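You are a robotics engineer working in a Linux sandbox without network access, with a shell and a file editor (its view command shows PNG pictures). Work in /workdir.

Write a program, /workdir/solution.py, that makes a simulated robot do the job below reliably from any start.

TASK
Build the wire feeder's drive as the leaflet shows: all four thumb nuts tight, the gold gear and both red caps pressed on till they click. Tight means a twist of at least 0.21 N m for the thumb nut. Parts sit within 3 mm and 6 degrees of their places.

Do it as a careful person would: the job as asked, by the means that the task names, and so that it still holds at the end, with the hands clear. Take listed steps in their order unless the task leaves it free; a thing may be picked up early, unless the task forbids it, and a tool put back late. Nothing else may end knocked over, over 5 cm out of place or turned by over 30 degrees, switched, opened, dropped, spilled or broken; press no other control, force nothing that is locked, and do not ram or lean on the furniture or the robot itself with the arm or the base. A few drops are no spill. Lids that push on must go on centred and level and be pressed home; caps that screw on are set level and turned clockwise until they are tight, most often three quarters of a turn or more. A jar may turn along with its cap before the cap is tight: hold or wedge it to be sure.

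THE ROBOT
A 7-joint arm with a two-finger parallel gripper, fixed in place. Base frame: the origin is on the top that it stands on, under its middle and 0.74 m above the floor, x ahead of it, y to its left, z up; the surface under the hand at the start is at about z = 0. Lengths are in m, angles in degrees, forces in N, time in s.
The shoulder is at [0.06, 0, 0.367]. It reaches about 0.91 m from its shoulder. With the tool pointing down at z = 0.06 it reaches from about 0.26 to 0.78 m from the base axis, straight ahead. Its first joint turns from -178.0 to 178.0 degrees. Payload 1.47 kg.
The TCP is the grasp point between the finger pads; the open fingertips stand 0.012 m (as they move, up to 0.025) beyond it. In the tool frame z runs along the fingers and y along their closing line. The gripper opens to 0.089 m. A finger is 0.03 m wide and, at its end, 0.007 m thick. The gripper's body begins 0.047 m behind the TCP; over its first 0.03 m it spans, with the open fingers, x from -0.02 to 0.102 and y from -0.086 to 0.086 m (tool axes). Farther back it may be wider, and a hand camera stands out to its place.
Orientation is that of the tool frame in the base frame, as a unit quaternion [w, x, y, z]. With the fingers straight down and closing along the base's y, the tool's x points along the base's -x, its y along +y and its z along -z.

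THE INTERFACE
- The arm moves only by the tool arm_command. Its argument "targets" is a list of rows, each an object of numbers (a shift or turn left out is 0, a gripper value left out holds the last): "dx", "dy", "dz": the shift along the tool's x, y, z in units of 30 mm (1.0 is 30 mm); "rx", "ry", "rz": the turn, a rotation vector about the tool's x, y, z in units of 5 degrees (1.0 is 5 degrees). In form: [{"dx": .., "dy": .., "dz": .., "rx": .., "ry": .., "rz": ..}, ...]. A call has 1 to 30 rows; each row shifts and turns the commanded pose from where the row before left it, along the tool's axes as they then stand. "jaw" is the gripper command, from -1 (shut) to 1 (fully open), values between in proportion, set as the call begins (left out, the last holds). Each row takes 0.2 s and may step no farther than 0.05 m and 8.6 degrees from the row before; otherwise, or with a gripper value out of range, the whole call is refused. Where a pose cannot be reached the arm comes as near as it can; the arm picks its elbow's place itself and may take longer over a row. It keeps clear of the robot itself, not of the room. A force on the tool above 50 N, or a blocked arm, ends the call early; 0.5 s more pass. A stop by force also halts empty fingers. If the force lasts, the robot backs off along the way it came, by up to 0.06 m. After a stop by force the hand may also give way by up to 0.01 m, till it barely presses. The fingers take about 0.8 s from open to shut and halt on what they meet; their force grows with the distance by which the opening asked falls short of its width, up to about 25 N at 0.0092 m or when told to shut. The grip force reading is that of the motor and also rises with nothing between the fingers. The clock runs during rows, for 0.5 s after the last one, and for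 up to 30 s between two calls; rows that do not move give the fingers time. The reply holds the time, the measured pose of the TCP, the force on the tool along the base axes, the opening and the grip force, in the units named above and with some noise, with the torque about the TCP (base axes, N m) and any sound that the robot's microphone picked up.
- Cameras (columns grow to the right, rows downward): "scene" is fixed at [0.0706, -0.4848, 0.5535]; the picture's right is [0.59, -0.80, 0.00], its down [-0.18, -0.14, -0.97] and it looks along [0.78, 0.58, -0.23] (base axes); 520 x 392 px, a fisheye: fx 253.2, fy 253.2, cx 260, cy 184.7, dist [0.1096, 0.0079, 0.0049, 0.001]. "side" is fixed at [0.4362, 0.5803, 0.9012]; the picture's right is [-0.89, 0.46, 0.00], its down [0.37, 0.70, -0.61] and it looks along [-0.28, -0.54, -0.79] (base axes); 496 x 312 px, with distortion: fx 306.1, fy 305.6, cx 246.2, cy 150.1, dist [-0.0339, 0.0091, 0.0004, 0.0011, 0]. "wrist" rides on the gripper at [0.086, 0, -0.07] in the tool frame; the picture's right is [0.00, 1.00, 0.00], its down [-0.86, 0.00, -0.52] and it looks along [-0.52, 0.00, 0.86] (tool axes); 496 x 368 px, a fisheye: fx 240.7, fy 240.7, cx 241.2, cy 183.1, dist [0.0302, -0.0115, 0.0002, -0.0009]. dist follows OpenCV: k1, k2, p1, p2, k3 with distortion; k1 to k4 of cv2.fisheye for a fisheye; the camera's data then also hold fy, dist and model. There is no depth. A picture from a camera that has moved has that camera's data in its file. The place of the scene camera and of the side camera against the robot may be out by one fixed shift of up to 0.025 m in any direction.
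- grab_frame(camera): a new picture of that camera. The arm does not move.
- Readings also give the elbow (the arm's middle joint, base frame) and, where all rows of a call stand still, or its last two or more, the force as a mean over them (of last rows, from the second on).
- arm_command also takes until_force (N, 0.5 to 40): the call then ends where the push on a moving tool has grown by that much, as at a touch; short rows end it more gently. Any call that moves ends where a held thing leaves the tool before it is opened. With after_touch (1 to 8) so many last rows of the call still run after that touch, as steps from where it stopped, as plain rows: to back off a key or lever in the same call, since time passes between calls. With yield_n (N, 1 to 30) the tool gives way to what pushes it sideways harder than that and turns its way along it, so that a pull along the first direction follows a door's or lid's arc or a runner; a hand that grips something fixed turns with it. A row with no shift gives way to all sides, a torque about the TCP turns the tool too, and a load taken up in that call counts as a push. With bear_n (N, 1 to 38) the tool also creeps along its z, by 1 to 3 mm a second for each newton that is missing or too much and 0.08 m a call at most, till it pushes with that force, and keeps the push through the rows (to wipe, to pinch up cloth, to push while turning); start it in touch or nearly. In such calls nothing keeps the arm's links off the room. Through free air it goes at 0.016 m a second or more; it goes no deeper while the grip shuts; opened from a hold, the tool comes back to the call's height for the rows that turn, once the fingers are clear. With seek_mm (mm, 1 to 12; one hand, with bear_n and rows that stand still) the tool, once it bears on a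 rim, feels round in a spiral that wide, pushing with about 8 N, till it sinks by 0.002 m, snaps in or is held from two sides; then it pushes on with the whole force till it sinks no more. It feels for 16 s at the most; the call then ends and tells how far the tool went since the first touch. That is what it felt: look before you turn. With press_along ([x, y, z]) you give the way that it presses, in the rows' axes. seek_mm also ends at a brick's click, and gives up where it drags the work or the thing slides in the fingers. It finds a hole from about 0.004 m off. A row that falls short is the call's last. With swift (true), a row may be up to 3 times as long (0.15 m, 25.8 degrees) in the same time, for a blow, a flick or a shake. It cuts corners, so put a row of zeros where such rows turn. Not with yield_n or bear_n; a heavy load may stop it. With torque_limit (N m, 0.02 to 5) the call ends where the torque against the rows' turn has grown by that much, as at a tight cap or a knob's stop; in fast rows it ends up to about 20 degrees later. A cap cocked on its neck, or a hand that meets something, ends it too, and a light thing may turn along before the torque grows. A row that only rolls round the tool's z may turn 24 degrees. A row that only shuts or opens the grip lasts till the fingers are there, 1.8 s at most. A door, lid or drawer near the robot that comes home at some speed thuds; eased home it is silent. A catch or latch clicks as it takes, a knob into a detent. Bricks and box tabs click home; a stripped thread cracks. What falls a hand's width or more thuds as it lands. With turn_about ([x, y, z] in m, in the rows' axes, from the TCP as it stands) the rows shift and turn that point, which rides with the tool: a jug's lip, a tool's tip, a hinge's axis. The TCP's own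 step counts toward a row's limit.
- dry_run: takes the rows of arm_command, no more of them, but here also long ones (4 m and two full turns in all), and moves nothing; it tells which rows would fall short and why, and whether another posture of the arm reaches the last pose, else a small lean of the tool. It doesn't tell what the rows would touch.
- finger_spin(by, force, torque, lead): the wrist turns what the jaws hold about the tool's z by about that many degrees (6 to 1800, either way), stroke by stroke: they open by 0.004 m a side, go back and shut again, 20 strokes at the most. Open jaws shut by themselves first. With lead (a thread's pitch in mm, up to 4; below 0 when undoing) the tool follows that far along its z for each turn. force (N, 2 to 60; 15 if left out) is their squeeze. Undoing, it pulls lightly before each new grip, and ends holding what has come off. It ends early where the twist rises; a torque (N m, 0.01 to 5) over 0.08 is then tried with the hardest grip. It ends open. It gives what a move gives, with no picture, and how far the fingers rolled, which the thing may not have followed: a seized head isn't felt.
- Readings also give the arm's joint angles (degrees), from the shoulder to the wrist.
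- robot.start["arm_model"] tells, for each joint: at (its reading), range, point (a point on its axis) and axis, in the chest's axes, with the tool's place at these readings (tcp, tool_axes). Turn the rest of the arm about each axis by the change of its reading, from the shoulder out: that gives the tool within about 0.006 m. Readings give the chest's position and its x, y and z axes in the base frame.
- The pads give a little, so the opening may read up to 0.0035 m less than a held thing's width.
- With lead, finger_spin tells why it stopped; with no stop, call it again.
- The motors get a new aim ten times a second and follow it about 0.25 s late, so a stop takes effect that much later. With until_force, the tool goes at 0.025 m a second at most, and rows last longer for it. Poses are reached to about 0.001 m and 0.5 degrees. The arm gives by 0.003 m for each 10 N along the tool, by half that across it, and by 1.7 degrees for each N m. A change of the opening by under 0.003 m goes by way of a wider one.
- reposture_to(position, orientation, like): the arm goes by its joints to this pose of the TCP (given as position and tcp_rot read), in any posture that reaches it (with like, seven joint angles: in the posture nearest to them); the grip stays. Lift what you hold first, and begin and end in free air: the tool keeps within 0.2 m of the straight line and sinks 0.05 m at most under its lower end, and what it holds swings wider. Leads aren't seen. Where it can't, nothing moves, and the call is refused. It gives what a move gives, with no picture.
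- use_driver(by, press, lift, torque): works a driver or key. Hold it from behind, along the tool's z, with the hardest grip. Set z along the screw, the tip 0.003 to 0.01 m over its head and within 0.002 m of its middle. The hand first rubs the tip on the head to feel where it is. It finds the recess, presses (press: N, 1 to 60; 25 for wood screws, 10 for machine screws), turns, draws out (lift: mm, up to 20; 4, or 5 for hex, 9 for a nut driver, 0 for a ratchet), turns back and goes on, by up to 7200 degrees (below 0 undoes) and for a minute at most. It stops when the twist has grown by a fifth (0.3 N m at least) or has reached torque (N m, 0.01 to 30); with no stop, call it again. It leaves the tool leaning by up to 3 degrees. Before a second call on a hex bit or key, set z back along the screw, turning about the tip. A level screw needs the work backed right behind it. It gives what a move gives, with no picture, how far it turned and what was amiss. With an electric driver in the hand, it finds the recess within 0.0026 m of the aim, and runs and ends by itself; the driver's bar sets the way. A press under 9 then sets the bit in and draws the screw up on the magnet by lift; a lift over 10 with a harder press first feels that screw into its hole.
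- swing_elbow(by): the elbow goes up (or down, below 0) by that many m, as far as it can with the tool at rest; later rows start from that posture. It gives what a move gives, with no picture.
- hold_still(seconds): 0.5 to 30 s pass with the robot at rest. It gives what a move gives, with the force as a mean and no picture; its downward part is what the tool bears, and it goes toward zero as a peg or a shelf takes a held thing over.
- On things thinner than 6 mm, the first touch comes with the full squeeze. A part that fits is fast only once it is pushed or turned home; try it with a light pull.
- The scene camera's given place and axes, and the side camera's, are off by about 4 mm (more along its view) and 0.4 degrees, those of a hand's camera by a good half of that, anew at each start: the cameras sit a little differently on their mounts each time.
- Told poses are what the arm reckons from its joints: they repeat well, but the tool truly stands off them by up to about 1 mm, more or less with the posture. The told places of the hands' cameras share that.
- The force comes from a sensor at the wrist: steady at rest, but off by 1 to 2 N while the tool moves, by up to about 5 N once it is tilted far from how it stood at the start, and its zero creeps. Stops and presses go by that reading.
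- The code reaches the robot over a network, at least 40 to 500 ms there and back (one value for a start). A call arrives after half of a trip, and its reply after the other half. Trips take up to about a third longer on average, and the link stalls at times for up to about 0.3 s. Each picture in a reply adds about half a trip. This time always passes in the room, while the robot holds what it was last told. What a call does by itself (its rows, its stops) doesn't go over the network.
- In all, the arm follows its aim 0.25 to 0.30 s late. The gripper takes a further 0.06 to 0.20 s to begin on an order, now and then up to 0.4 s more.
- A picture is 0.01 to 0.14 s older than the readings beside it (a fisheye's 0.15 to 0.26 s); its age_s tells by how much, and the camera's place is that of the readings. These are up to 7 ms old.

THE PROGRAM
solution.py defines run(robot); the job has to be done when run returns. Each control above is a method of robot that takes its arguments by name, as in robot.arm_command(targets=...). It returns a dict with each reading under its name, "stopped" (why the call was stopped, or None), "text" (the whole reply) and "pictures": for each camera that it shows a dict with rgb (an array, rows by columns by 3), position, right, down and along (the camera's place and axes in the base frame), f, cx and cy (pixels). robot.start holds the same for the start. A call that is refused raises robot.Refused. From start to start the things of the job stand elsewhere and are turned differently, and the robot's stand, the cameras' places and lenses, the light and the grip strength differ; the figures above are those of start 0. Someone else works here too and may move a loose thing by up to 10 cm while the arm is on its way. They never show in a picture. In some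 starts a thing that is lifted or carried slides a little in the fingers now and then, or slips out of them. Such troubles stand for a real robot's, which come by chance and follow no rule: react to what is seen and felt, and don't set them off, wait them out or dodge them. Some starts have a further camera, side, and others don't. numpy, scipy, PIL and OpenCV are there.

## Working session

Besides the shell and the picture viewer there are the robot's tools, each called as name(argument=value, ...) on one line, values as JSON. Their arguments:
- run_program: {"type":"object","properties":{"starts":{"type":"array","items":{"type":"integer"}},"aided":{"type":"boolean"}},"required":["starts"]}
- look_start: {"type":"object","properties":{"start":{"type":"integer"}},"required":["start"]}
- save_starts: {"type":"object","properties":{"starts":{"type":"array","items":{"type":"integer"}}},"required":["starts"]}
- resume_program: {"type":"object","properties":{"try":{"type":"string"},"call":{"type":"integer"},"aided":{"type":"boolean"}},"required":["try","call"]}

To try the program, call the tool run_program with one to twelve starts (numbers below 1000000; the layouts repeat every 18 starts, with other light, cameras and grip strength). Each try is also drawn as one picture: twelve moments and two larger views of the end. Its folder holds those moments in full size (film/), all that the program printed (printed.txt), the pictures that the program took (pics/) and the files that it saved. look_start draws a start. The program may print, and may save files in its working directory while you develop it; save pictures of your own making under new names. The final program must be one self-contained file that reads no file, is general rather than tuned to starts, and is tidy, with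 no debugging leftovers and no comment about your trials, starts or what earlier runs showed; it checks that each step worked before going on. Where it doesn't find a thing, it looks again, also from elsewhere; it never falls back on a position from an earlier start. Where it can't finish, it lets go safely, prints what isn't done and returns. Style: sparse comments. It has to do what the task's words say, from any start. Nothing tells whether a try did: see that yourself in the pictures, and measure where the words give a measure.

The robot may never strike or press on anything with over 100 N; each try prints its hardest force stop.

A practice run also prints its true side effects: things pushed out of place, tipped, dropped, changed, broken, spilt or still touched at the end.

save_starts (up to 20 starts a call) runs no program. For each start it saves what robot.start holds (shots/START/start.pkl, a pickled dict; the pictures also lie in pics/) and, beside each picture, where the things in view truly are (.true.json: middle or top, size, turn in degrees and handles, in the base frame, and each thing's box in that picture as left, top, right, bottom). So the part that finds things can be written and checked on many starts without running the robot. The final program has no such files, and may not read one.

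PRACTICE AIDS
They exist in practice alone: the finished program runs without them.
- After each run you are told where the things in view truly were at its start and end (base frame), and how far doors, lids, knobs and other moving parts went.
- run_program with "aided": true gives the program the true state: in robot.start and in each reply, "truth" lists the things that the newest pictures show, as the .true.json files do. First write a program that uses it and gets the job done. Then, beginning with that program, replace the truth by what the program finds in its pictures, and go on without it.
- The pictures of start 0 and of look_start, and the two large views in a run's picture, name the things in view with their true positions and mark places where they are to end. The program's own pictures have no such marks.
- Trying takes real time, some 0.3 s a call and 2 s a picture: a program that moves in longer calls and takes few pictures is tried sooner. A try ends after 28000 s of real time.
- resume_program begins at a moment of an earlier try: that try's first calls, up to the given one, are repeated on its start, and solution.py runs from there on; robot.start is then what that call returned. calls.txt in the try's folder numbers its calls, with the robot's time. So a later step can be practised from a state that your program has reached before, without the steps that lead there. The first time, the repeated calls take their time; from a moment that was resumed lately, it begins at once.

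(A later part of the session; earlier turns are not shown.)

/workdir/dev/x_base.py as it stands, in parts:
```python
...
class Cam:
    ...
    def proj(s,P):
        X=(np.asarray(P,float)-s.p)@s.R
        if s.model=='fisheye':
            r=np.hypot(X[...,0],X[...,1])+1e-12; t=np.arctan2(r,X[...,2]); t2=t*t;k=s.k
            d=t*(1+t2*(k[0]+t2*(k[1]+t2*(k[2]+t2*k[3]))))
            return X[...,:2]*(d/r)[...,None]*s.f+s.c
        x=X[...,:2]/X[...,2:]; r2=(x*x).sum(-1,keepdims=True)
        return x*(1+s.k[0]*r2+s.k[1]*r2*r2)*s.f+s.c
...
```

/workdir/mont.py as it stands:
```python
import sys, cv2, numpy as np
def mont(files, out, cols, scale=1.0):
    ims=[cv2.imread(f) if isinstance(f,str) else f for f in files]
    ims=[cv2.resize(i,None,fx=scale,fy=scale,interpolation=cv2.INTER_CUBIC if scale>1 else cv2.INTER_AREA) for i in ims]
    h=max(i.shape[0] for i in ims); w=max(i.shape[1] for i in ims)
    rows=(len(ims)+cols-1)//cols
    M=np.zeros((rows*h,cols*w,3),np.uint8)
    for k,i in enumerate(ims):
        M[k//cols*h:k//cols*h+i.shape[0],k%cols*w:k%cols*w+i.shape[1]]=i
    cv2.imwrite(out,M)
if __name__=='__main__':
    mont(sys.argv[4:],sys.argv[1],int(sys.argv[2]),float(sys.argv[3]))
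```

```bash
cd /workdir && grep -v "^go\|^tr\| open \| down \| up " runs/011_start5/out.txt | sed -n '/= inlet/,$p' | sed 's/the force on the tool changed by as much as was asked; the commanded pose now lies on the row.s line, as far along as the tool got/FORCE/; s/.size.: \[[^]]*\], //g' | cut -c1-330
```

```text
===== inlet guide
{'name': 'inlet guide', 'centre': [-0.013, 0.65, 0.02], 'yaw': 115.0, 'tilt': 0, 'foot_top_z': [0.0, 0.04]}
   shut [-10.3 644.6  49. ] F [0.1, -0.4, 0.3] T [0.05, 0.03, -0.01] gap 0.0139 24.0 | None | {'time_s': 79.3, 'mean force': [0.08, -0.37, 0.23]}
   lift [-10.1 644.5 160.2] F [0.1, -0.1, 0.0] T [0.02, 0.02, 0.0] gap 0.0139 23.9 | None | {'time_s': 80.9}
   hover [257.4 492.6  98.4] F [1.1, -2.0, -0.8] T [-0.05, -0.03, 0.01] gap 0.0139 24.2 | None | {'time_s': 89.5}
[{'name': 'inlet guide', 'centre': [0.257, 0.487, 0.06], 'yaw': -90.0, 'tilt': 1, 'foot_top_z': [0.04, 0.081]}] goal z 0.08692695105153736 top 0.09492695105153735
   touch [257.2 493.1  96.3] F [0.5, -1.6, 0.3] T [-0.05, 0.01, 0.01] gap 0.0139 24.3 | stopped in row 4: FORCE | {'time_s': 91.7, 'stopped in row 4': "the force on the tool changed by as much as was asked; the commanded pose now lies on the row's line, as far along as the tool got"}
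   seek [256.9 493.2  95.8] F [3.8, -8.0, 9.5] T [-0.39, -0.12, -0.07] gap 0.0139 24.2 | None | {'time_s': 109.1, 'mean force': [0.56, -3.15, 7.65], 'the tool went since the first touch': [-0.0006, 0.0, -0.0003]}
   bear [256.7 493.3  95.9] F [4.7, -6.3, 5.5] T [-0.29, -0.17, 0.09] gap 0.0139 23.7 | None | {'time_s': 111.2, 'mean force': [4.64, -6.5, 6.01]}
   release [258.5 492.3  94.7] F [0.2, -0.5, 0.2] T [0.06, 0.02, -0.01] gap 0.0211 0.0 | None | {'time_s': 114.0, 'mean force': [0.14, -0.29, 0.08]}
[{'name': 'inlet guide', 'centre': [0.258, 0.487, 0.058], 'yaw': -90.0, 'tilt': 0, 'foot_top_z': [0.038, 0.078]}]
===== drive gear
{'name': 'drive gear', 'centre': [0.422, 0.322, 0.012], 'yaw': 48.0, 'tilt': 0, 'foot_top_z': [0.0, 0.024]}
   shut [421.4 321.7  38. ] F [0.1, -0.1, 0.2] T [0.01, 0.0, -0.01] gap 0.0201 23.7 | None | {'time_s': 131.5, 'mean force': [0.0, -0.13, 0.19]}
   lift [421.  321.3 148.8] F [0.0, 0.0, -1.1] T [0.0, 0.01, 0.0] gap 0.0201 23.7 | None | {'time_s': 133.2}
   hover [216.4 415.6 108.6] F [-0.2, -0.2, -1.2] T [0.02, -0.03, 0.0] gap 0.0201 23.5 | None | {'time_s': 137.3}
[{'name': 'drive gear', 'centre': [0.217, 0.416, 0.083], 'yaw': 96.0, 'tilt': 0, 'foot_top_z': [0.071, 0.095]}] goal z 0.0844506878969139 top 0.1044506878969139
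   touch [216.2 415.3 101.5] F [-0.1, 0.1, -1.4] T [-0.02, 0.0, 0.0] gap 0.0201 23.4 | stopped in row 4: FORCE | {'time_s': 139.6, 'stopped in row 4': "the force on the tool changed by as much as was asked; the commanded pose now lies on the row's line, as far along as the tool got"}
   seek [216.6 414.4  83.7] F [0.2, -0.9, 0.8] T [0.04, 0.06, -0.02] gap 0.0197 23.9 | stopped in row 3: it sank and bears again, or is held from two sides; the commanded pose is now the measured one | {'time_s': 142.8, 'mean force': [-0.37, -2.15, 2.62], 'the tool went since the first touch': [0.0001, -0.0006, -0.0062], 'heard'
   bear [216.6 414.9  82.1] F [-3.0, -8.9, 20.7] T [-0.25, 0.14, -0.05] gap 0.0197 24.2 | None | {'time_s': 144.9, 'mean force': [-2.58, -7.6, 17.7]}
   release [216.5 414.9  82. ] F [-0.1, 0.0, 0.0] T [-0.01, -0.01, 0.0] gap 0.0272 0.1 | None | {'time_s': 146.9, 'mean force': [-0.01, -0.12, 0.16]}
[{'name': 'drive gear', 'centre': [0.216, 0.415, 0.058], 'yaw': 97.0, 'tilt': 0, 'foot_top_z': [0.046, 0.07]}]
===== roll gear
{'name': 'roll gear', 'centre': [0.093, 0.458, 0.014], 'yaw': 91.0, 'tilt': 0, 'foot_top_z': [0.0, 0.028]}
   shut [ 92.6 457.6  42.8] F [-0.3, -0.2, 0.4] T [0.03, -0.02, 0.0] gap 0.0221 24.0 | None | {'time_s': 163.5, 'mean force': [-0.14, -0.22, 0.3]}
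   lift [ 92.1 459.2 151.5] F [0.0, -0.1, 0.0] T [0.01, 0.0, 0.0] gap 0.0221 23.9 | None | {'time_s': 165.8}
   hover [237.7 448.8 137.3] F [-0.1, -0.4, -0.2] T [0.06, -0.02, 0.0] gap 0.0221 23.5 | None | {'time_s': 170.9}
[{'name': 'roll gear', 'centre': [0.238, 0.449, 0.109], 'yaw': 95.0, 'tilt': 0, 'foot_top_z': [0.095, 0.123]}] goal z 0.08842222064692523 top 0.1304222206469252
   touch [237.7 448.9  88.6] F [-0.2, -0.2, 0.2] T [0.04, -0.02, 0.0] gap 0.0221 23.8 | stopped in row 8: FORCE | {'time_s': 174.7, 'stopped in row 8': "the force on the tool changed by as much as was asked; the commanded pose now lies on the row's line, as far along as the tool got"}
   bear [237.8 449.2  88.5] F [-0.7, -2.4, 4.8] T [0.0, 0.06, 0.01] gap 0.0221 24.1 | None | {'time_s': 176.8, 'mean force': [-0.72, -2.41, 5.52]}
   release [237.7 449.1  88.5] F [0.0, -0.1, 0.1] T [0.01, 0.01, 0.0] gap 0.0289 0.1 | None | {'time_s': 178.7, 'mean force': [-0.03, -0.18, 0.2]}
[{'name': 'roll gear', 'centre': [0.238, 0.449, 0.06], 'yaw': 95.0, 'tilt': 0, 'foot_top_z': [0.046, 0.074]}]
===== pressure arm
{'name': 'pressure arm', 'centre': [0.237, 0.252, 0.019], 'yaw': -122.0, 'tilt': 0, 'foot_top_z': [0.0, 0.038]}
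   shut [246.4 267.7  28.9] F [-0.1, 0.1, 0.2] T [0.03, -0.03, -0.01] gap 0.0201 23.6 | None | {'time_s': 194.2, 'mean force': [-0.16, -0.14, 0.33]}
   lift [245.6 268.1 139. ] F [-0.4, -0.3, -0.9] T [0.06, -0.05, 0.0] gap 0.0201 24.7 | None | {'time_s': 195.6}
   hover [295.5 338.  111.5] F [-0.1, -0.3, -0.5] T [0.03, -0.01, 0.0] gap 0.0201 24.2 | None | {'time_s': 201.7}
[{'name': 'pressure arm', 'centre': [0.288, 0.355, 0.102], 'yaw': 112.0, 'tilt': 0, 'foot_top_z': [0.082, 0.121]}] goal z 0.0749506878969139 top 0.1049506878969139
   touch [295.2 338.2  75. ] F [-0.5, -0.5, 0.5] T [-0.02, 0.02, -0.01] gap 0.0201 23.9 | stopped in row 8: FORCE | {'time_s': 204.9, 'stopped in row 8': "the force on the tool changed by as much as was asked; the commanded pose now lies on the row's line, as far along as the tool got"}
   bear [295.2 338.3  74.9] F [-1.4, -1.9, 5.3] T [-0.1, 0.02, -0.01] gap 0.0201 23.5 | None | {'time_s': 207.0, 'mean force': [-1.27, -1.84, 5.04]}
   release [295.2 338.1  74.9] F [0.1, -0.3, 0.1] T [0.05, 0.03, -0.01] gap 0.0269 0.2 | None | {'time_s': 209.1, 'mean force': [-0.02, -0.35, 0.15]}
[{'name': 'pressure arm', 'centre': [0.288, 0.355, 0.065], 'yaw': 112.0, 'tilt': 0, 'foot_top_z': [0.046, 0.084]}]
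===== grooved roll
{'name': 'grooved roll', 'centre': [0.205, 0.668, 0.006], 'yaw': 66.0, 'tilt': 0, 'foot_top_z': [0.0, 0.012]}
   shut [204.5 668.6  26. ] F [-0.2, -0.4, 0.3] T [0.04, -0.01, 0.0] gap 0.0384 24.2 | None | {'time_s': 228.5, 'mean force': [-0.27, -0.31, 0.22]}
   lift [204.8 668.6 136.5] F [0.0, -0.3, -0.4] T [0.05, 0.01, -0.01] gap 0.0384 23.4 | None | {'time_s': 230.2}
   hover [238.  449.3 120.3] F [-0.1, -0.2, -0.7] T [0.03, 0.0, 0.0] gap 0.0384 23.4 | None | {'time_s': 234.3}
[{'name': 'grooved roll', 'centre': [0.238, 0.449, 0.1], 'yaw': 78.0, 'tilt': 0, 'foot_top_z': [0.094, 0.106]}] goal z 0.08793674246826069 top 0.11393674246826069
   touch [238.  449.8  87.9] F [0.1, 0.3, 0.4] T [0.01, 0.0, -0.01] gap 0.0384 23.0 | stopped in row 8: FORCE | {'time_s': 237.5, 'stopped in row 8': "the force on the tool changed by as much as was asked; the commanded pose now lies on the row's line, as far along as the tool got"}
   bear [238.1 450.1  87.8] F [-0.4, -2.0, 5.1] T [0.0, 0.08, 0.01] gap 0.0384 23.6 | None | {'time_s': 239.6, 'mean force': [-0.35, -1.76, 4.84]}
   release [238.  450.   87.8] F [0.1, -0.2, 0.2] T [0.03, 0.02, 0.0] gap 0.0459 0.1 | None | {'time_s': 241.7, 'mean force': [0.16, -0.16, 0.26]}
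[{'name': 'grooved roll', 'centre': [0.238, 0.449, 0.068], 'yaw': 78.0, 'tilt': 0, 'foot_top_z': [0.062, 0.074]}]
===== thumb nut
{'name': 'thumb nut', 'centre': [0.368, 0.56, 0.009], 'yaw': -85.0, 'tilt': 0, 'foot_top_z': [0.0, 0.017]}
   shut [367.6 560.   30.7] F [0.0, -0.2, 0.4] T [0.03, 0.0, -0.01] gap 0.0286 24.0 | None | {'time_s': 258.5, 'mean force': [-0.02, -0.27, 0.42]}
   lift [367.5 559.7 140.8] F [-0.3, 0.1, 0.1] T [0.0, -0.05, -0.01] gap 0.0286 23.9 | None | {'time_s': 260.1}
   hover [237.5 450.3 124.2] F [-0.2, -0.4, 0.1] T [0.06, -0.02, 0.0] gap 0.0286 23.9 | None | {'time_s': 263.9}
[{'name': 'thumb nut', 'centre': [0.237, 0.45, 0.102], 'yaw': -56.0, 'tilt': 0, 'foot_top_z': [0.094, 0.111]}] goal z 0.10467873729788174 top 0.11867873729788174
   touch [236.2 450.1 118.4] F [-0.1, -0.4, -0.1] T [0.07, -0.01, 0.0] gap 0.0286 24.0 | stopped in row 3: FORCE | {'time_s': 265.9, 'stopped in row 3': "the force on the tool changed by as much as was asked; the commanded pose now lies on the row's line, as far along as the tool got"}
   bear [237.4 450.8 117.3] F [0.5, -2.3, 6.0] T [-0.07, 0.01, -0.01] gap 0.0286 24.1 | None | {'time_s': 267.4, 'mean force': [-0.36, -2.37, 5.56]}
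   spin [238.4 449.2 110.2] F [-0.1, -0.3, -0.1] T [0.06, -0.01, 0.0] gap 0.0425 0.0 | None | {'time_s': 330.9, 'mean force': [-0.1, -0.26, 0.04], 'fingers rolled': 1120.0, 'strokes': 7}
time_s: 330.9
position: [0.2384, 0.4492, 0.1102]
tcp_rot: [-0.006, -0.414, 0.91, 0.004]
force: [-0.1, -0.3, -0.1]
mean force: [-0.1, -0.26, 0.04]
wrist_torque: [0.06, -0.01, 0.0]
finger_gap: 0.0425
gripper_force: 0.0
joint angles: [106.9, 30.9, -38.4, 123.7, 34.3, 36.3, 175.0]
elbow: [0.037, 0.187, 0.5969]
chest position: [0.0, -0.0002, 0.367]
chest axes: [[1.0, 0.0, 0.0], [0.0, 1.0, 0.0], [0.0, 0
   spin [238.  448.8 108.9] F [-0.1, -0.3, -0.1] T [0.05, -0.01, 0.0] gap 0.0428 0.0 | None | {'time_s': 391.2, 'mean force': [-0.24, -0.18, -0.11], 'fingers rolled': 900.0, 'strokes': 6}

   spin [238.  449.1 108.7] F [0.1, -0.2, 0.1] T [0.04, 0.02, -0.01] gap 0.0422 0.0 | the twist at the wrist rose to the torque asked for | {'time_s': 415.5, 'mean force': [0.07, -0.11, 0.02], 'fingers rolled': 134.0, 'strokes': 3}

[{'name': 'thumb nut', 'centre': [0.238, 0.449, 0.083], 'yaw': -75.0, 'tilt': 0, 'foot_top_z': [0.074, 0.091]}]
===== thumb nut
{'name': 'thumb nut', 'centre': [0.396, 0.236, 0.009], 'yaw': -160.0, 'tilt': 0, 'foot_top_z': [0.0, 0.017]}
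   shut [227.8 428.9 114.7] F [0.0, -0.3, -0.2] T [0.06, -0.01, -0.01] gap 0.0 16.1 | None | {'time_s': 442.5, 'mean force': [0.34, -0.18, 0.78]}
   lift [228.4 429.1 225.3] F [-0.3, -0.2, 0.0] T [0.04, -0.03, -0.02] gap 0.0 16.3 | None | {'time_s': 443.9}
   hover [181.6 319.1 112.8] F [0.0, -0.2, 0.0] T [0.04, 0.0, 0.0] gap 0.0 16.6 | None | {'time_s': 449.0}
[{'name': 'thumb nut', 'centre': [0.238, 0.449, 0.083], 'yaw': -75.0, 'tilt': 0, 'foot_top_z': [0.074, 0.091]}] goal z 0.09267873729788174 top 0.10667873729788174
   touch [181.4 318.8 100.4] F [0.1, -0.2, 0.0] T [0.03, 0.01, 0.0] gap 0.0 15.8 | None | {'time_s': 451.0}
   bear [180.4 319.   94.3] F [-0.1, -0.1, 0.0] T [0.02, -0.01, -0.01] gap 0.0 16.1 | None | {'time_s': 452.5, 'mean force': [-0.05, -0.04, -0.08]}
   spin [180.4 318.8  94.3] F [-0.1, -0.3, -0.1] T [0.05, -0.01, -0.01] gap 0.0 16.6 | the jaws are shut, and hold nothing | {'time_s': 454.8, 'mean force': [-0.05, -0.19, -0.03], 'fingers rolled': 0.0, 'strokes': 0}
time_s: 454.8
position: [0.1804, 0.3188, 0.0943]
tcp_rot: [-0.002, 0.962, 0.273, -0.006]
force: [-0.1, -0.3, -0.1]
mean force: [-0.05, -0.19, -0.03]
wrist_torque: [0.05, -0.01, -0.01]
finger_gap: 0.0
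gripper_force: 16.6
joint angles: [127.2, 15.7, -51.1, 153.0, 37.8, 21.3, 9.6]
elbow: [0.026, 0.113, 0.6398]
chest position: [0.0, -0.0002, 0.367]
chest axes: [[1.0, 0.0, 0.0], [0.0, 1.0, 0.0], [0.0, 
[{'name': 'thumb nut', 'centre': [0.238, 0.449, 0.083], 'yaw': -75.0, 'tilt': 0, 'foot_top_z': [0.074, 0.091]}]
===== pressure roll
{'name': 'pressure roll', 'centre': [0.34, 0.189, 0.006], 'yaw': -84.0, 'tilt': 0, 'foot_top_z': [0.0, 0.012]}
   shut [346.1 188.9  25.7] F [0.0, -0.5, 0.2] T [0.06, 0.0, -0.01] gap 0.0391 23.8 | None | {'time_s': 473.6, 'mean force': [-0.06, -0.41, 0.15]}
   lift [345.9 189.5 135.5] F [0.1, 0.0, -1.3] T [0.02, 0.0, -0.01] gap 0.0391 24.3 | None | {'time_s': 475.1}
   hover [284.5 380.9 117.1] F [0.0, -0.3, -1.1] T [0.06, 0.0, -0.01] gap 0.0391 23.3 | None | {'time_s': 479.0}
[{'name': 'pressure roll', 'centre': [0.278, 0.381, 0.097], 'yaw': -88.0, 'tilt': 0, 'foot_top_z': [0.091, 0.103]}] goal z 0.08793674246826069 top 0.10993674246826068
   touch [284.5 381.5  88. ] F [-0.3, -0.8, 1.9] T [0.02, 0.0, -0.01] gap 0.0391 23.0 | None | {'time_s': 482.0}
   bear [284.5 381.6  88. ] F [-0.4, -1.3, 4.9] T [0.0, 0.01, -0.01] gap 0.0391 23.3 | None | {'time_s': 484.1, 'mean force': [-0.39, -1.29, 4.73]}
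   release [284.5 381.5  88. ] F [0.1, -0.3, -0.1] T [0.05, 0.01, -0.01] gap 0.0456 0.0 | None | {'time_s': 486.2, 'mean force': [-0.03, -0.27, 0.09]}
[{'name': 'pressure roll', 'centre': [0.278, 0.381, 0.068], 'yaw': -84.0, 'tilt': 0, 'foot_top_z': [0.062, 0.074]}]
===== roll cap
{'name': 'roll cap', 'centre': [0.475, 0.138, 0.008], 'yaw': -113.0, 'tilt': 0, 'foot_top_z': [0.0, 0.015]}
   shut [474.5 138.5  28.8] F [0.0, -0.2, -0.1] T [0.03, 0.0, -0.01] gap 0.0177 24.3 | None | {'time_s': 503.0, 'mean force': [0.07, -0.16, -0.13]}
   lift [474.4 137.9 139.1] F [0.1, -0.3, -0.2] T [0.05, 0.0, -0.01] gap 0.0177 23.5 | None | {'time_s': 504.6}
   hover [278.4 381.9 120.2] F [0.0, -0.2, 0.0] T [0.04, -0.01, -0.01] gap 0.0177 24.2 | None | {'time_s': 508.9}
[{'name': 'roll cap', 'centre': [0.279, 0.382, 0.099], 'yaw': -72.0, 'tilt': 0, 'foot_top_z': [0.092, 0.107]}] goal z 0.10296096159089567 top 0.11296096159089566
   touch [278.2 382.5 111.4] F [-0.3, -0.9, 0.8] T [0.04, 0.01, -0.01] gap 0.0177 23.1 | stopped in row 6: FORCE | {'time_s': 511.6, 'stopped in row 6': "the force on the tool changed by as much as was asked; the commanded pose now lies on the row's line, as far along as the tool got"}
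   seek [277.7 381.9 103.1] F [0.0, -0.6, 0.9] T [0.08, 0.0, -0.01] gap 0.0177 23.8 | stopped in row 3: it sank and bears again, or is held from two sides; the commanded pose is now the measured one | {'time_s': 515.1, 'mean force': [-0.65, -2.9, 6.36], 'the tool went since the first touch': [-0.0005, -0.0009, -0.008], 'heard': 
   bear [278.3 382.1 100. ] F [-0.5, -7.6, 19.5] T [-0.15, -0.02, 0.05] gap 0.0177 24.0 | None | {'time_s': 517.1, 'mean force': [-0.94, -7.06, 17.1]}
   release [278.5 381.8 100.2] F [0.1, -0.3, -0.1] T [0.05, 0.0, -0.01] gap 0.0248 0.0 | None | {'time_s': 519.7, 'mean force': [-0.05, -0.34, -0.04]}
[{'name': 'roll cap', 'centre': [0.279, 0.382, 0.082], 'yaw': -73.0, 'tilt': 0, 'foot_top_z': [0.074, 0.089]}]
```

```bash
cd /workdir && ls -la --time-style=full-iso runs/011_start5 | head -12; ls -la --time-style=full-iso solution.py; grep -o "'heard.*" runs/011_start5/out.txt; python3 -c "
import pickle,cv2
from mont import mont
L=pickle.load(open('runs/011_start5/log.pkl','rb'))
S=[l for l in L if l['tag'].startswith('hover')]
print([l['tag'] for l in S])
mont([l['pic']['rgb'][90:368,100:390,::-1] for l in S]+[L[-1]['pic']['rgb'][90:368,100:390,::-1]],'pics/a.png',4,1.6)
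"
```

```text
total 30876
drwxr-xr-x  4 agent agent     4096 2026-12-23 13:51:32.537278030 +0000 .
drwxr-xr-x 27 agent agent     4096 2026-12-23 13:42:44.613300584 +0000 ..
-rw-r--r--  1 agent agent     4961 1970-01-01 00:00:00.000000000 +0000 calls.txt
drwxr-xr-x  2 agent agent     4096 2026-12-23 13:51:32.493278032 +0000 film
-rw-r--r--  1 agent agent  1252273 1970-01-01 00:00:00.000000000 +0000 film.png
-rw-r--r--  1 agent agent 30282208 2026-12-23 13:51:09.621279009 +0000 log.pkl
-rw-r--r--  1 agent agent    31280 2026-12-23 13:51:09.593279010 +0000 out.txt
drwxr-xr-x  2 agent agent     4096 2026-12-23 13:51:09.585334855 +0000 pics
-rw-r--r--  1 agent agent        0 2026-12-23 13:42:44.965300569 +0000 printed.txt
-rw-r--r--  1 agent agent    12367 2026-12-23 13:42:44.620748264 +0000 solution.py
-rw-r--r-- 1 agent agent 12367 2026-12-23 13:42:28.341301279 +0000 solution.py
'heard': 'snap', 'stopped in row 3': 'it sank and bears again, or is held from two sides; the commanded pose is now the measured one'}
'heard': 'snap', 'stopped in row 3': 'it sank and bears again, or is held from two sides; the commanded pose is now the measured one'}
['hover outlet guide', 'hover middle guide', 'hover inlet guide', 'hover drive gear', 'hover roll gear', 'hover pressure arm', 'hover grooved roll', 'hover thumb nut', 'hover thumb nut', 'hover pressure roll', 'hover roll cap']
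```

View /workdir/pics/a.png

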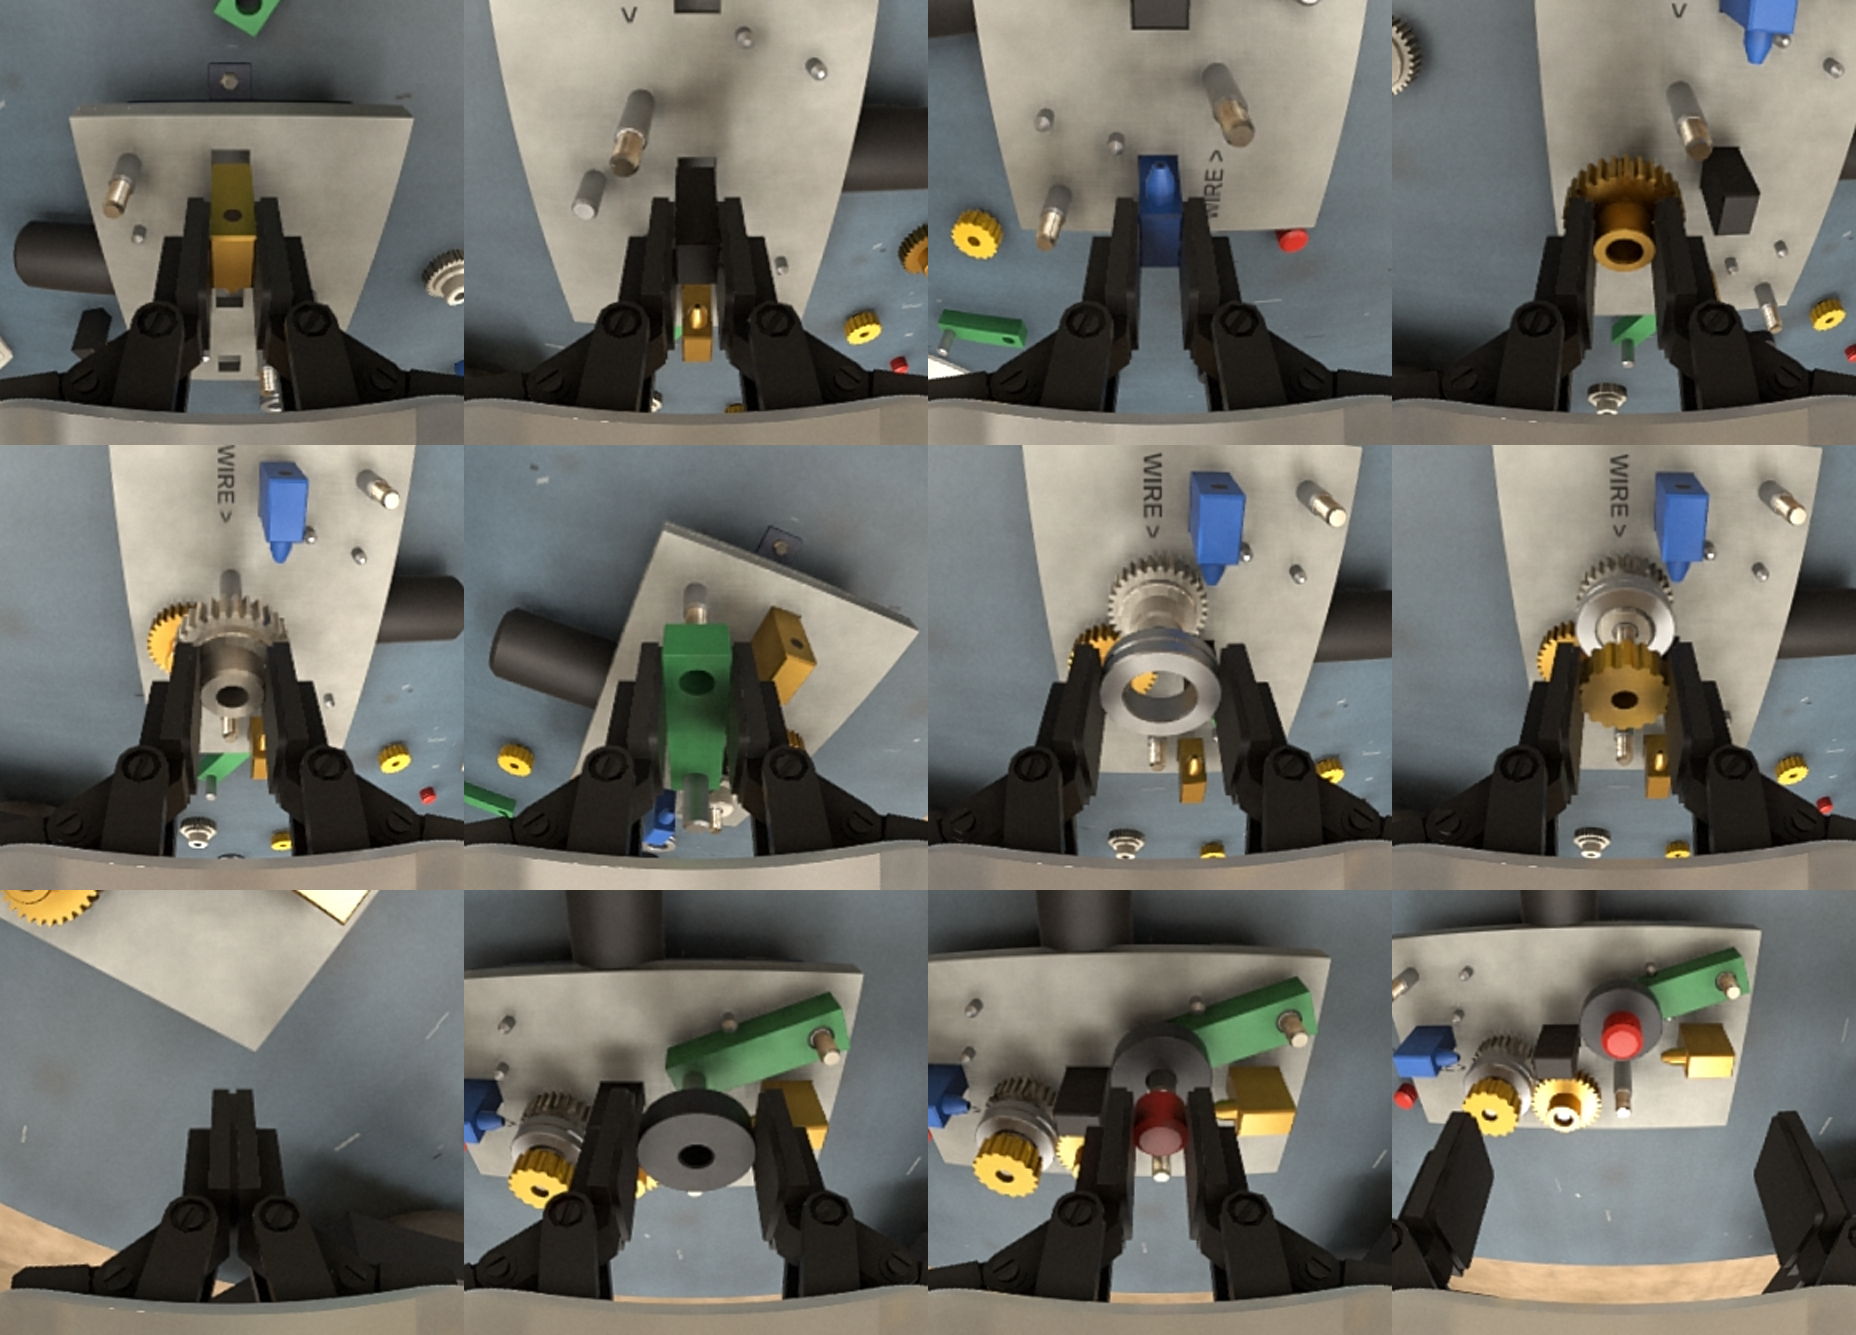

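```bash
cd /workdir
python3 -c "
import pickle,cv2,glob,json,numpy as np
from mont import mont
ims=[]
for s in range(18):
    L=pickle.load(open(glob.glob(f'runs/00[67]_start{s}/log.pkl')[0],'rb'))
    b=max(L,key=lambda l:((l['pic']['rgb'][...,2].astype(int)-l['pic']['rgb'][...,0])>10).sum())
    ims.append(b['pic']['rgb'][:330,:,::-1])
mont(ims,'pics/a.png',5,0.8)
for f in sorted(glob.glob('shots/*/start.pkl')):
    o=pickle.load(open(f,'rb')); T=[]
    for g in glob.glob(f[:-9]+'pics/*.true.json'):
        j=json.load(open(g)); T+=j if isinstance(j,list) else j['things']
    print(f[6:-10],o['chest position'],o['position'],set(t['foot_top_z'][0] for t in T),end=' | ')
"
```

```text
0 [0.0001, -0.0, 0.3671] [0.3355, -0.2539, 0.3001] {0.0} | 1 [-0.0002, 0.0001, 0.3671] [0.351, -0.319, 0.3226] {0.0} | 10 [-0.0003, 0.0, 0.3671] [0.4587, -0.0609, 0.3304] {0.0} | 100 [-0.0, -0.0001, 0.3671] [0.4591, -0.0599, 0.326] {0.0} | 1000 [0.0, 0.0001, 0.3669] [0.2406, -0.2718, 0.309] {0.0} | 1001 [0.0002, -0.0, 0.367] [0.2716, 0.345, 0.2741] {0.0} | 101 [0.0001, 0.0001, 0.3669] [0.2391, 0.3585, 0.3748] {0.0} | 11 [-0.0, 0.0, 0.367] [0.3293, 0.3479, 0.3311] {0.0} | 12 [0.0, -0.0, 0.3672] [0.0564, 0.38, 0.37] {0.0} | 13 [-0.0, 0.0001, 0.3671] [0.4565, 0.0617, 0.3679] {0.0} | 14 [0.0, 0.0001, 0.3669] [0.3205, -0.3426, 0.3375] {0.0} | 15 [-0.0001, 0.0, 0.367] [0.3784, 0.3352, 0.2913] {0.0} | 16 [0.0001, 0.0, 0.3671] [0.3235, -0.3221, 0.3222] {0.0} | 17 [0.0002, 0.0, 0.3669] [0.4756, 0.1247, 0.2958] {0.0} | 18 [-0.0001, -0.0001, 0.3668] [0.424, 0.0032, 0.3102] {0.0} | 2 [0.0001, -0.0, 0.3671] [0.4282, -0.201, 0.3638] {0.0} | 25 [0.0001, 0.0002, 0.3669] [0.3969, 0.117, 0.3574] {0.0} | 3 [-0.0, 0.0, 0.3671] [0.3722, 0.1232, 0.2849] {0.0} | 36 [-0.0001, -0.0001, 0.367] [0.4283, 0.1412, 0.3128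] {0.0} | 4 [0.0001, -0.0001, 0.367] [0.4557, -0.0817, 0.2952] {0.0} | 43 [0.0001, -0.0001, 0.367] [0.4469, -0.1217, 0.3566] {0.0} | 5 [0.0, -0.0002, 0.367] [0.2315, 0.3981, 0.3596] {0.0} | 5003 [0.0001, 0.0001, 0.3669] [0.3679, 0.3244, 0.2979] {0.0} | 6 [0.0001, 0.0, 0.367] [0.3879, 0.1408, 0.3195] {0.0} | 7 [-0.0, -0.0001, 0.367] [0.3778, 0.1041, 0.3565] {0.0} | 77777 [-0.0, -0.0001, 0.3669] [0.4265, -0.0035, 0.3235] {0.0} | 8 [-0.0001, 0.0001, 0.3671] [0.4055, -0.2229, 0.3557] {0.0} | 9 [0.0002, -0.0001, 0.367] [0.4859, 0.0003, 0.3634] {0.0} | 
```

View /workdir/pics/a.png

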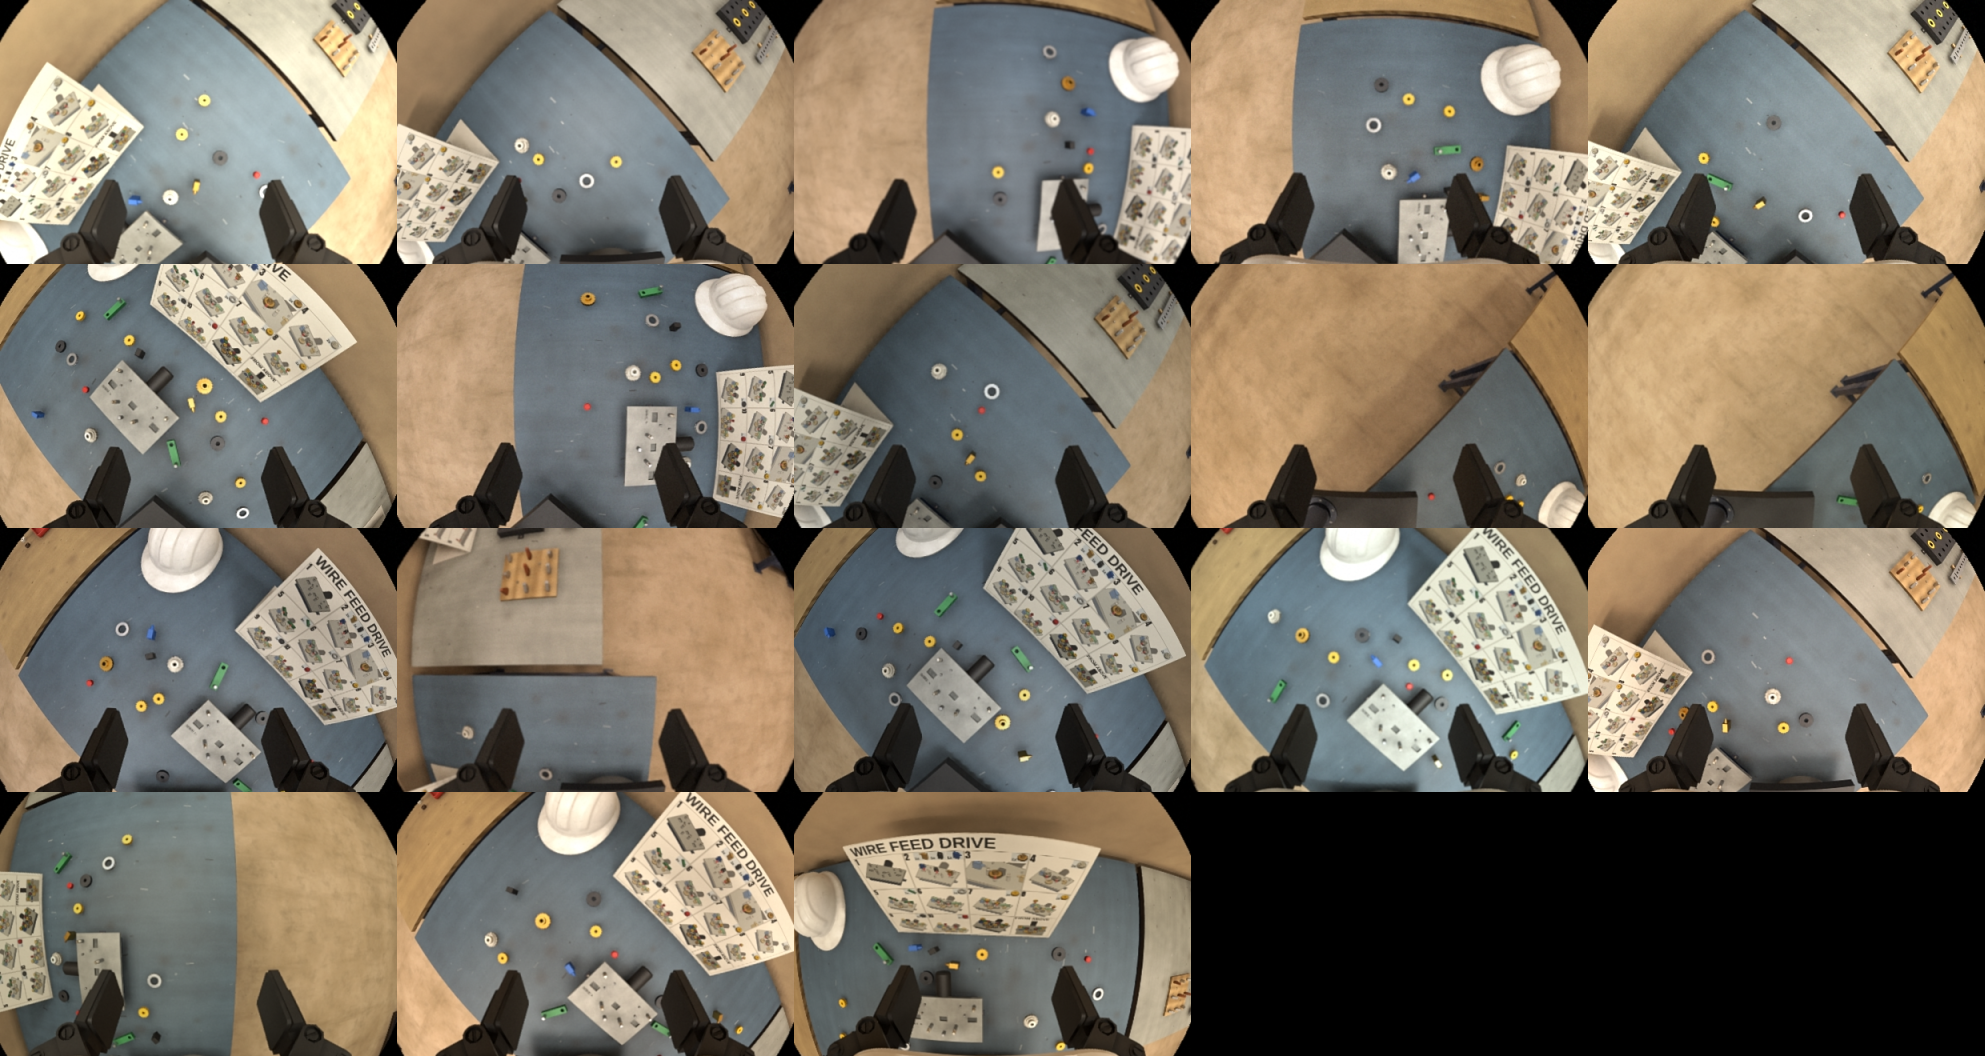

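```bash
mkdir -p /workdir/src && cd /workdir && cat > /tmp/c1.py <<'EOF'
import sys; sys.path[:0]=['dev','.']
from x_base import *
import glob
from mont import mont
np.set_printoptions(suppress=True,precision=2,linewidth=200)
def feat(rgb):
    L=np.log(cv2.GaussianBlur(rgb.astype(np.float32),(0,0),0.8)+10)
    return np.dstack([L[...,0]-L[...,2],L[...,1]-(L[...,0]+L[...,2])/2,L.mean(2)])
from collections import defaultdict
D=defaultdict(list)
for s in range(18):
    L=pickle.load(open(glob.glob(f'runs/00[67]_start{s}/log.pkl')[0],'rb'))
    B=[]
    for l in L:
        c=Cam(l['pic']); f=feat(c.rgb); bb=[]
        for t in l['o']['truth']:
            p=np.array(t['centre']); uv=c.proj(p)
            if not(10<uv[1]<205 and abs(uv[0]-242)<170): continue
            a=np.linspace(0,6.28,40); ring=np.clip(c.proj(np.c_[p[0]+.05*np.cos(a),p[1]+.05*np.sin(a),0*a]).round().astype(int),0,[495,367])
            b=np.median(f[ring[:,1],ring[:,0]],0); bb.append(b)
            r={'grooved roll':.015,'pressure roll':.012,'thumb nut':.009,'roll gear':.013,'drive gear':.013}.get(t['name'],.004)
            z={'grooved roll':.012,'pressure roll':.012,'thumb nut':.017}.get(t['name'],p[2])
            ring=c.proj(np.c_[p[0]+r*np.cos(a),p[1]+r*np.sin(a),z+0*a]).round().astype(int)
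            D[t['name']].append(np.median(f[ring[:,1],ring[:,0]],0)-b)
        B+=bb
    B=np.array(B); print(s,B.mean(0),B.std(0))
for k,v in D.items(): print(k,len(v),*np.percentile(v,[1,10,50,90,99],axis=0).T)
L=pickle.load(open('runs/011_start5/log.pkl','rb'))
ims=[]
for l in L:
    if l['tag'] in('pre middle guide','pre grooved roll','pre pressure roll','pre roll gear'):
        f=feat(l['pic']['rgb'])
        ims+=[l['pic']['rgb'][...,::-1]]+[cv2.applyColorMap(np.clip(x,0,255).astype(np.uint8),cv2.COLORMAP_TURBO) for x in ((f[...,0]+.6)*300,(f[...,1]+.15)*800,(f[...,2]-3.3)*110)]
mont(ims,'pics/a.png',4,0.9)
EOF
python3 /tmp/c1.py
```

```text
0 [-0.11  0.04  5.16] [0.01 0.   0.05]
1 [-0.12  0.02  4.86] [0.03 0.   0.06]
2 [-0.15  0.01  4.79] [0.03 0.   0.05]
3 [-0.11  0.02  4.82] [0.02 0.   0.05]
4 [-0.11  0.03  5.05] [0.01 0.   0.04]
5 [-0.13  0.03  4.81] [0.03 0.   0.06]
6 [-0.14  0.01  4.73] [0.04 0.   0.05]
7 [-0.17  0.03  4.63] [0.02 0.   0.07]
8 [-0.02  0.03  4.75] [0.01 0.   0.07]
9 [-0.07  0.05  4.76] [0.02 0.   0.09]
10 [-0.15  0.01  4.82] [0.02 0.   0.12]
11 [-0.03  0.01  4.69] [0.03 0.   0.06]
12 [-0.18  0.02  4.72] [0.03 0.   0.11]
13 [-0.2   0.04  4.98] [0.06 0.   0.1 ]
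14 [-0.04  0.01  4.81] [0.02 0.   0.08]
15 [-0.05  0.05  4.8 ] [0.03 0.   0.09]
16 [-0.05  0.02  4.82] [0.02 0.   0.08]
17 [-0.04  0.03  4.67] [0.02 0.   0.08]
pressure roll 30 [0.14 0.15 0.18 0.22 0.26] [-0.04 -0.03 -0.03 -0.02 -0.02] [-0.47 -0.42 -0.31 -0.19 -0.15]
pressure arm 23 [0.05 0.06 0.08 0.09 0.09] [0.29 0.35 0.42 0.48 0.5 ] [-0.01 -0.    0.04  0.08  0.1 ]
roll cap 31 [0.68 0.87 1.05 1.19 1.23] [-0.45 -0.43 -0.39 -0.33 -0.3 ] [-0.2  -0.18 -0.08 -0.01  0.03]
thumb nut 46 [0.72 0.89 1.11 1.33 1.44] [0.22 0.26 0.3  0.37 0.4 ] [0.17 0.21 0.3  0.35 0.4 ]
middle guide 23 [0.13 0.15 0.21 0.24 0.27] [-0.03 -0.03 -0.02 -0.01  0.01] [-1.38 -1.2  -0.75 -0.41 -0.32]
roll gear 33 [0.2  0.22 0.26 0.31 0.33] [-0.    0.    0.01  0.01  0.01] [0.35 0.39 0.48 0.58 0.62]
inlet guide 18 [-0.75 -0.7  -0.64 -0.55 -0.51] [-0.08 -0.07 -0.06 -0.05 -0.05] [-0.38 -0.26  0.01  0.13  0.16]
grooved roll 36 [0.05 0.11 0.17 0.25 0.28] [-0.03 -0.02 -0.02 -0.01 -0.01] [0.11 0.22 0.39 0.6  0.64]
outlet guide 11 [0.28 0.46 0.66 0.95 0.96] [0.03 0.14 0.17 0.22 0.24] [-0.9  -0.81  0.29  0.44  0.49]
drive gear 19 [0.54 0.87 1.07 1.16 1.26] [0.16 0.19 0.2  0.22 0.23] [-0.11 -0.03  0.11  0.35  0.42]
```

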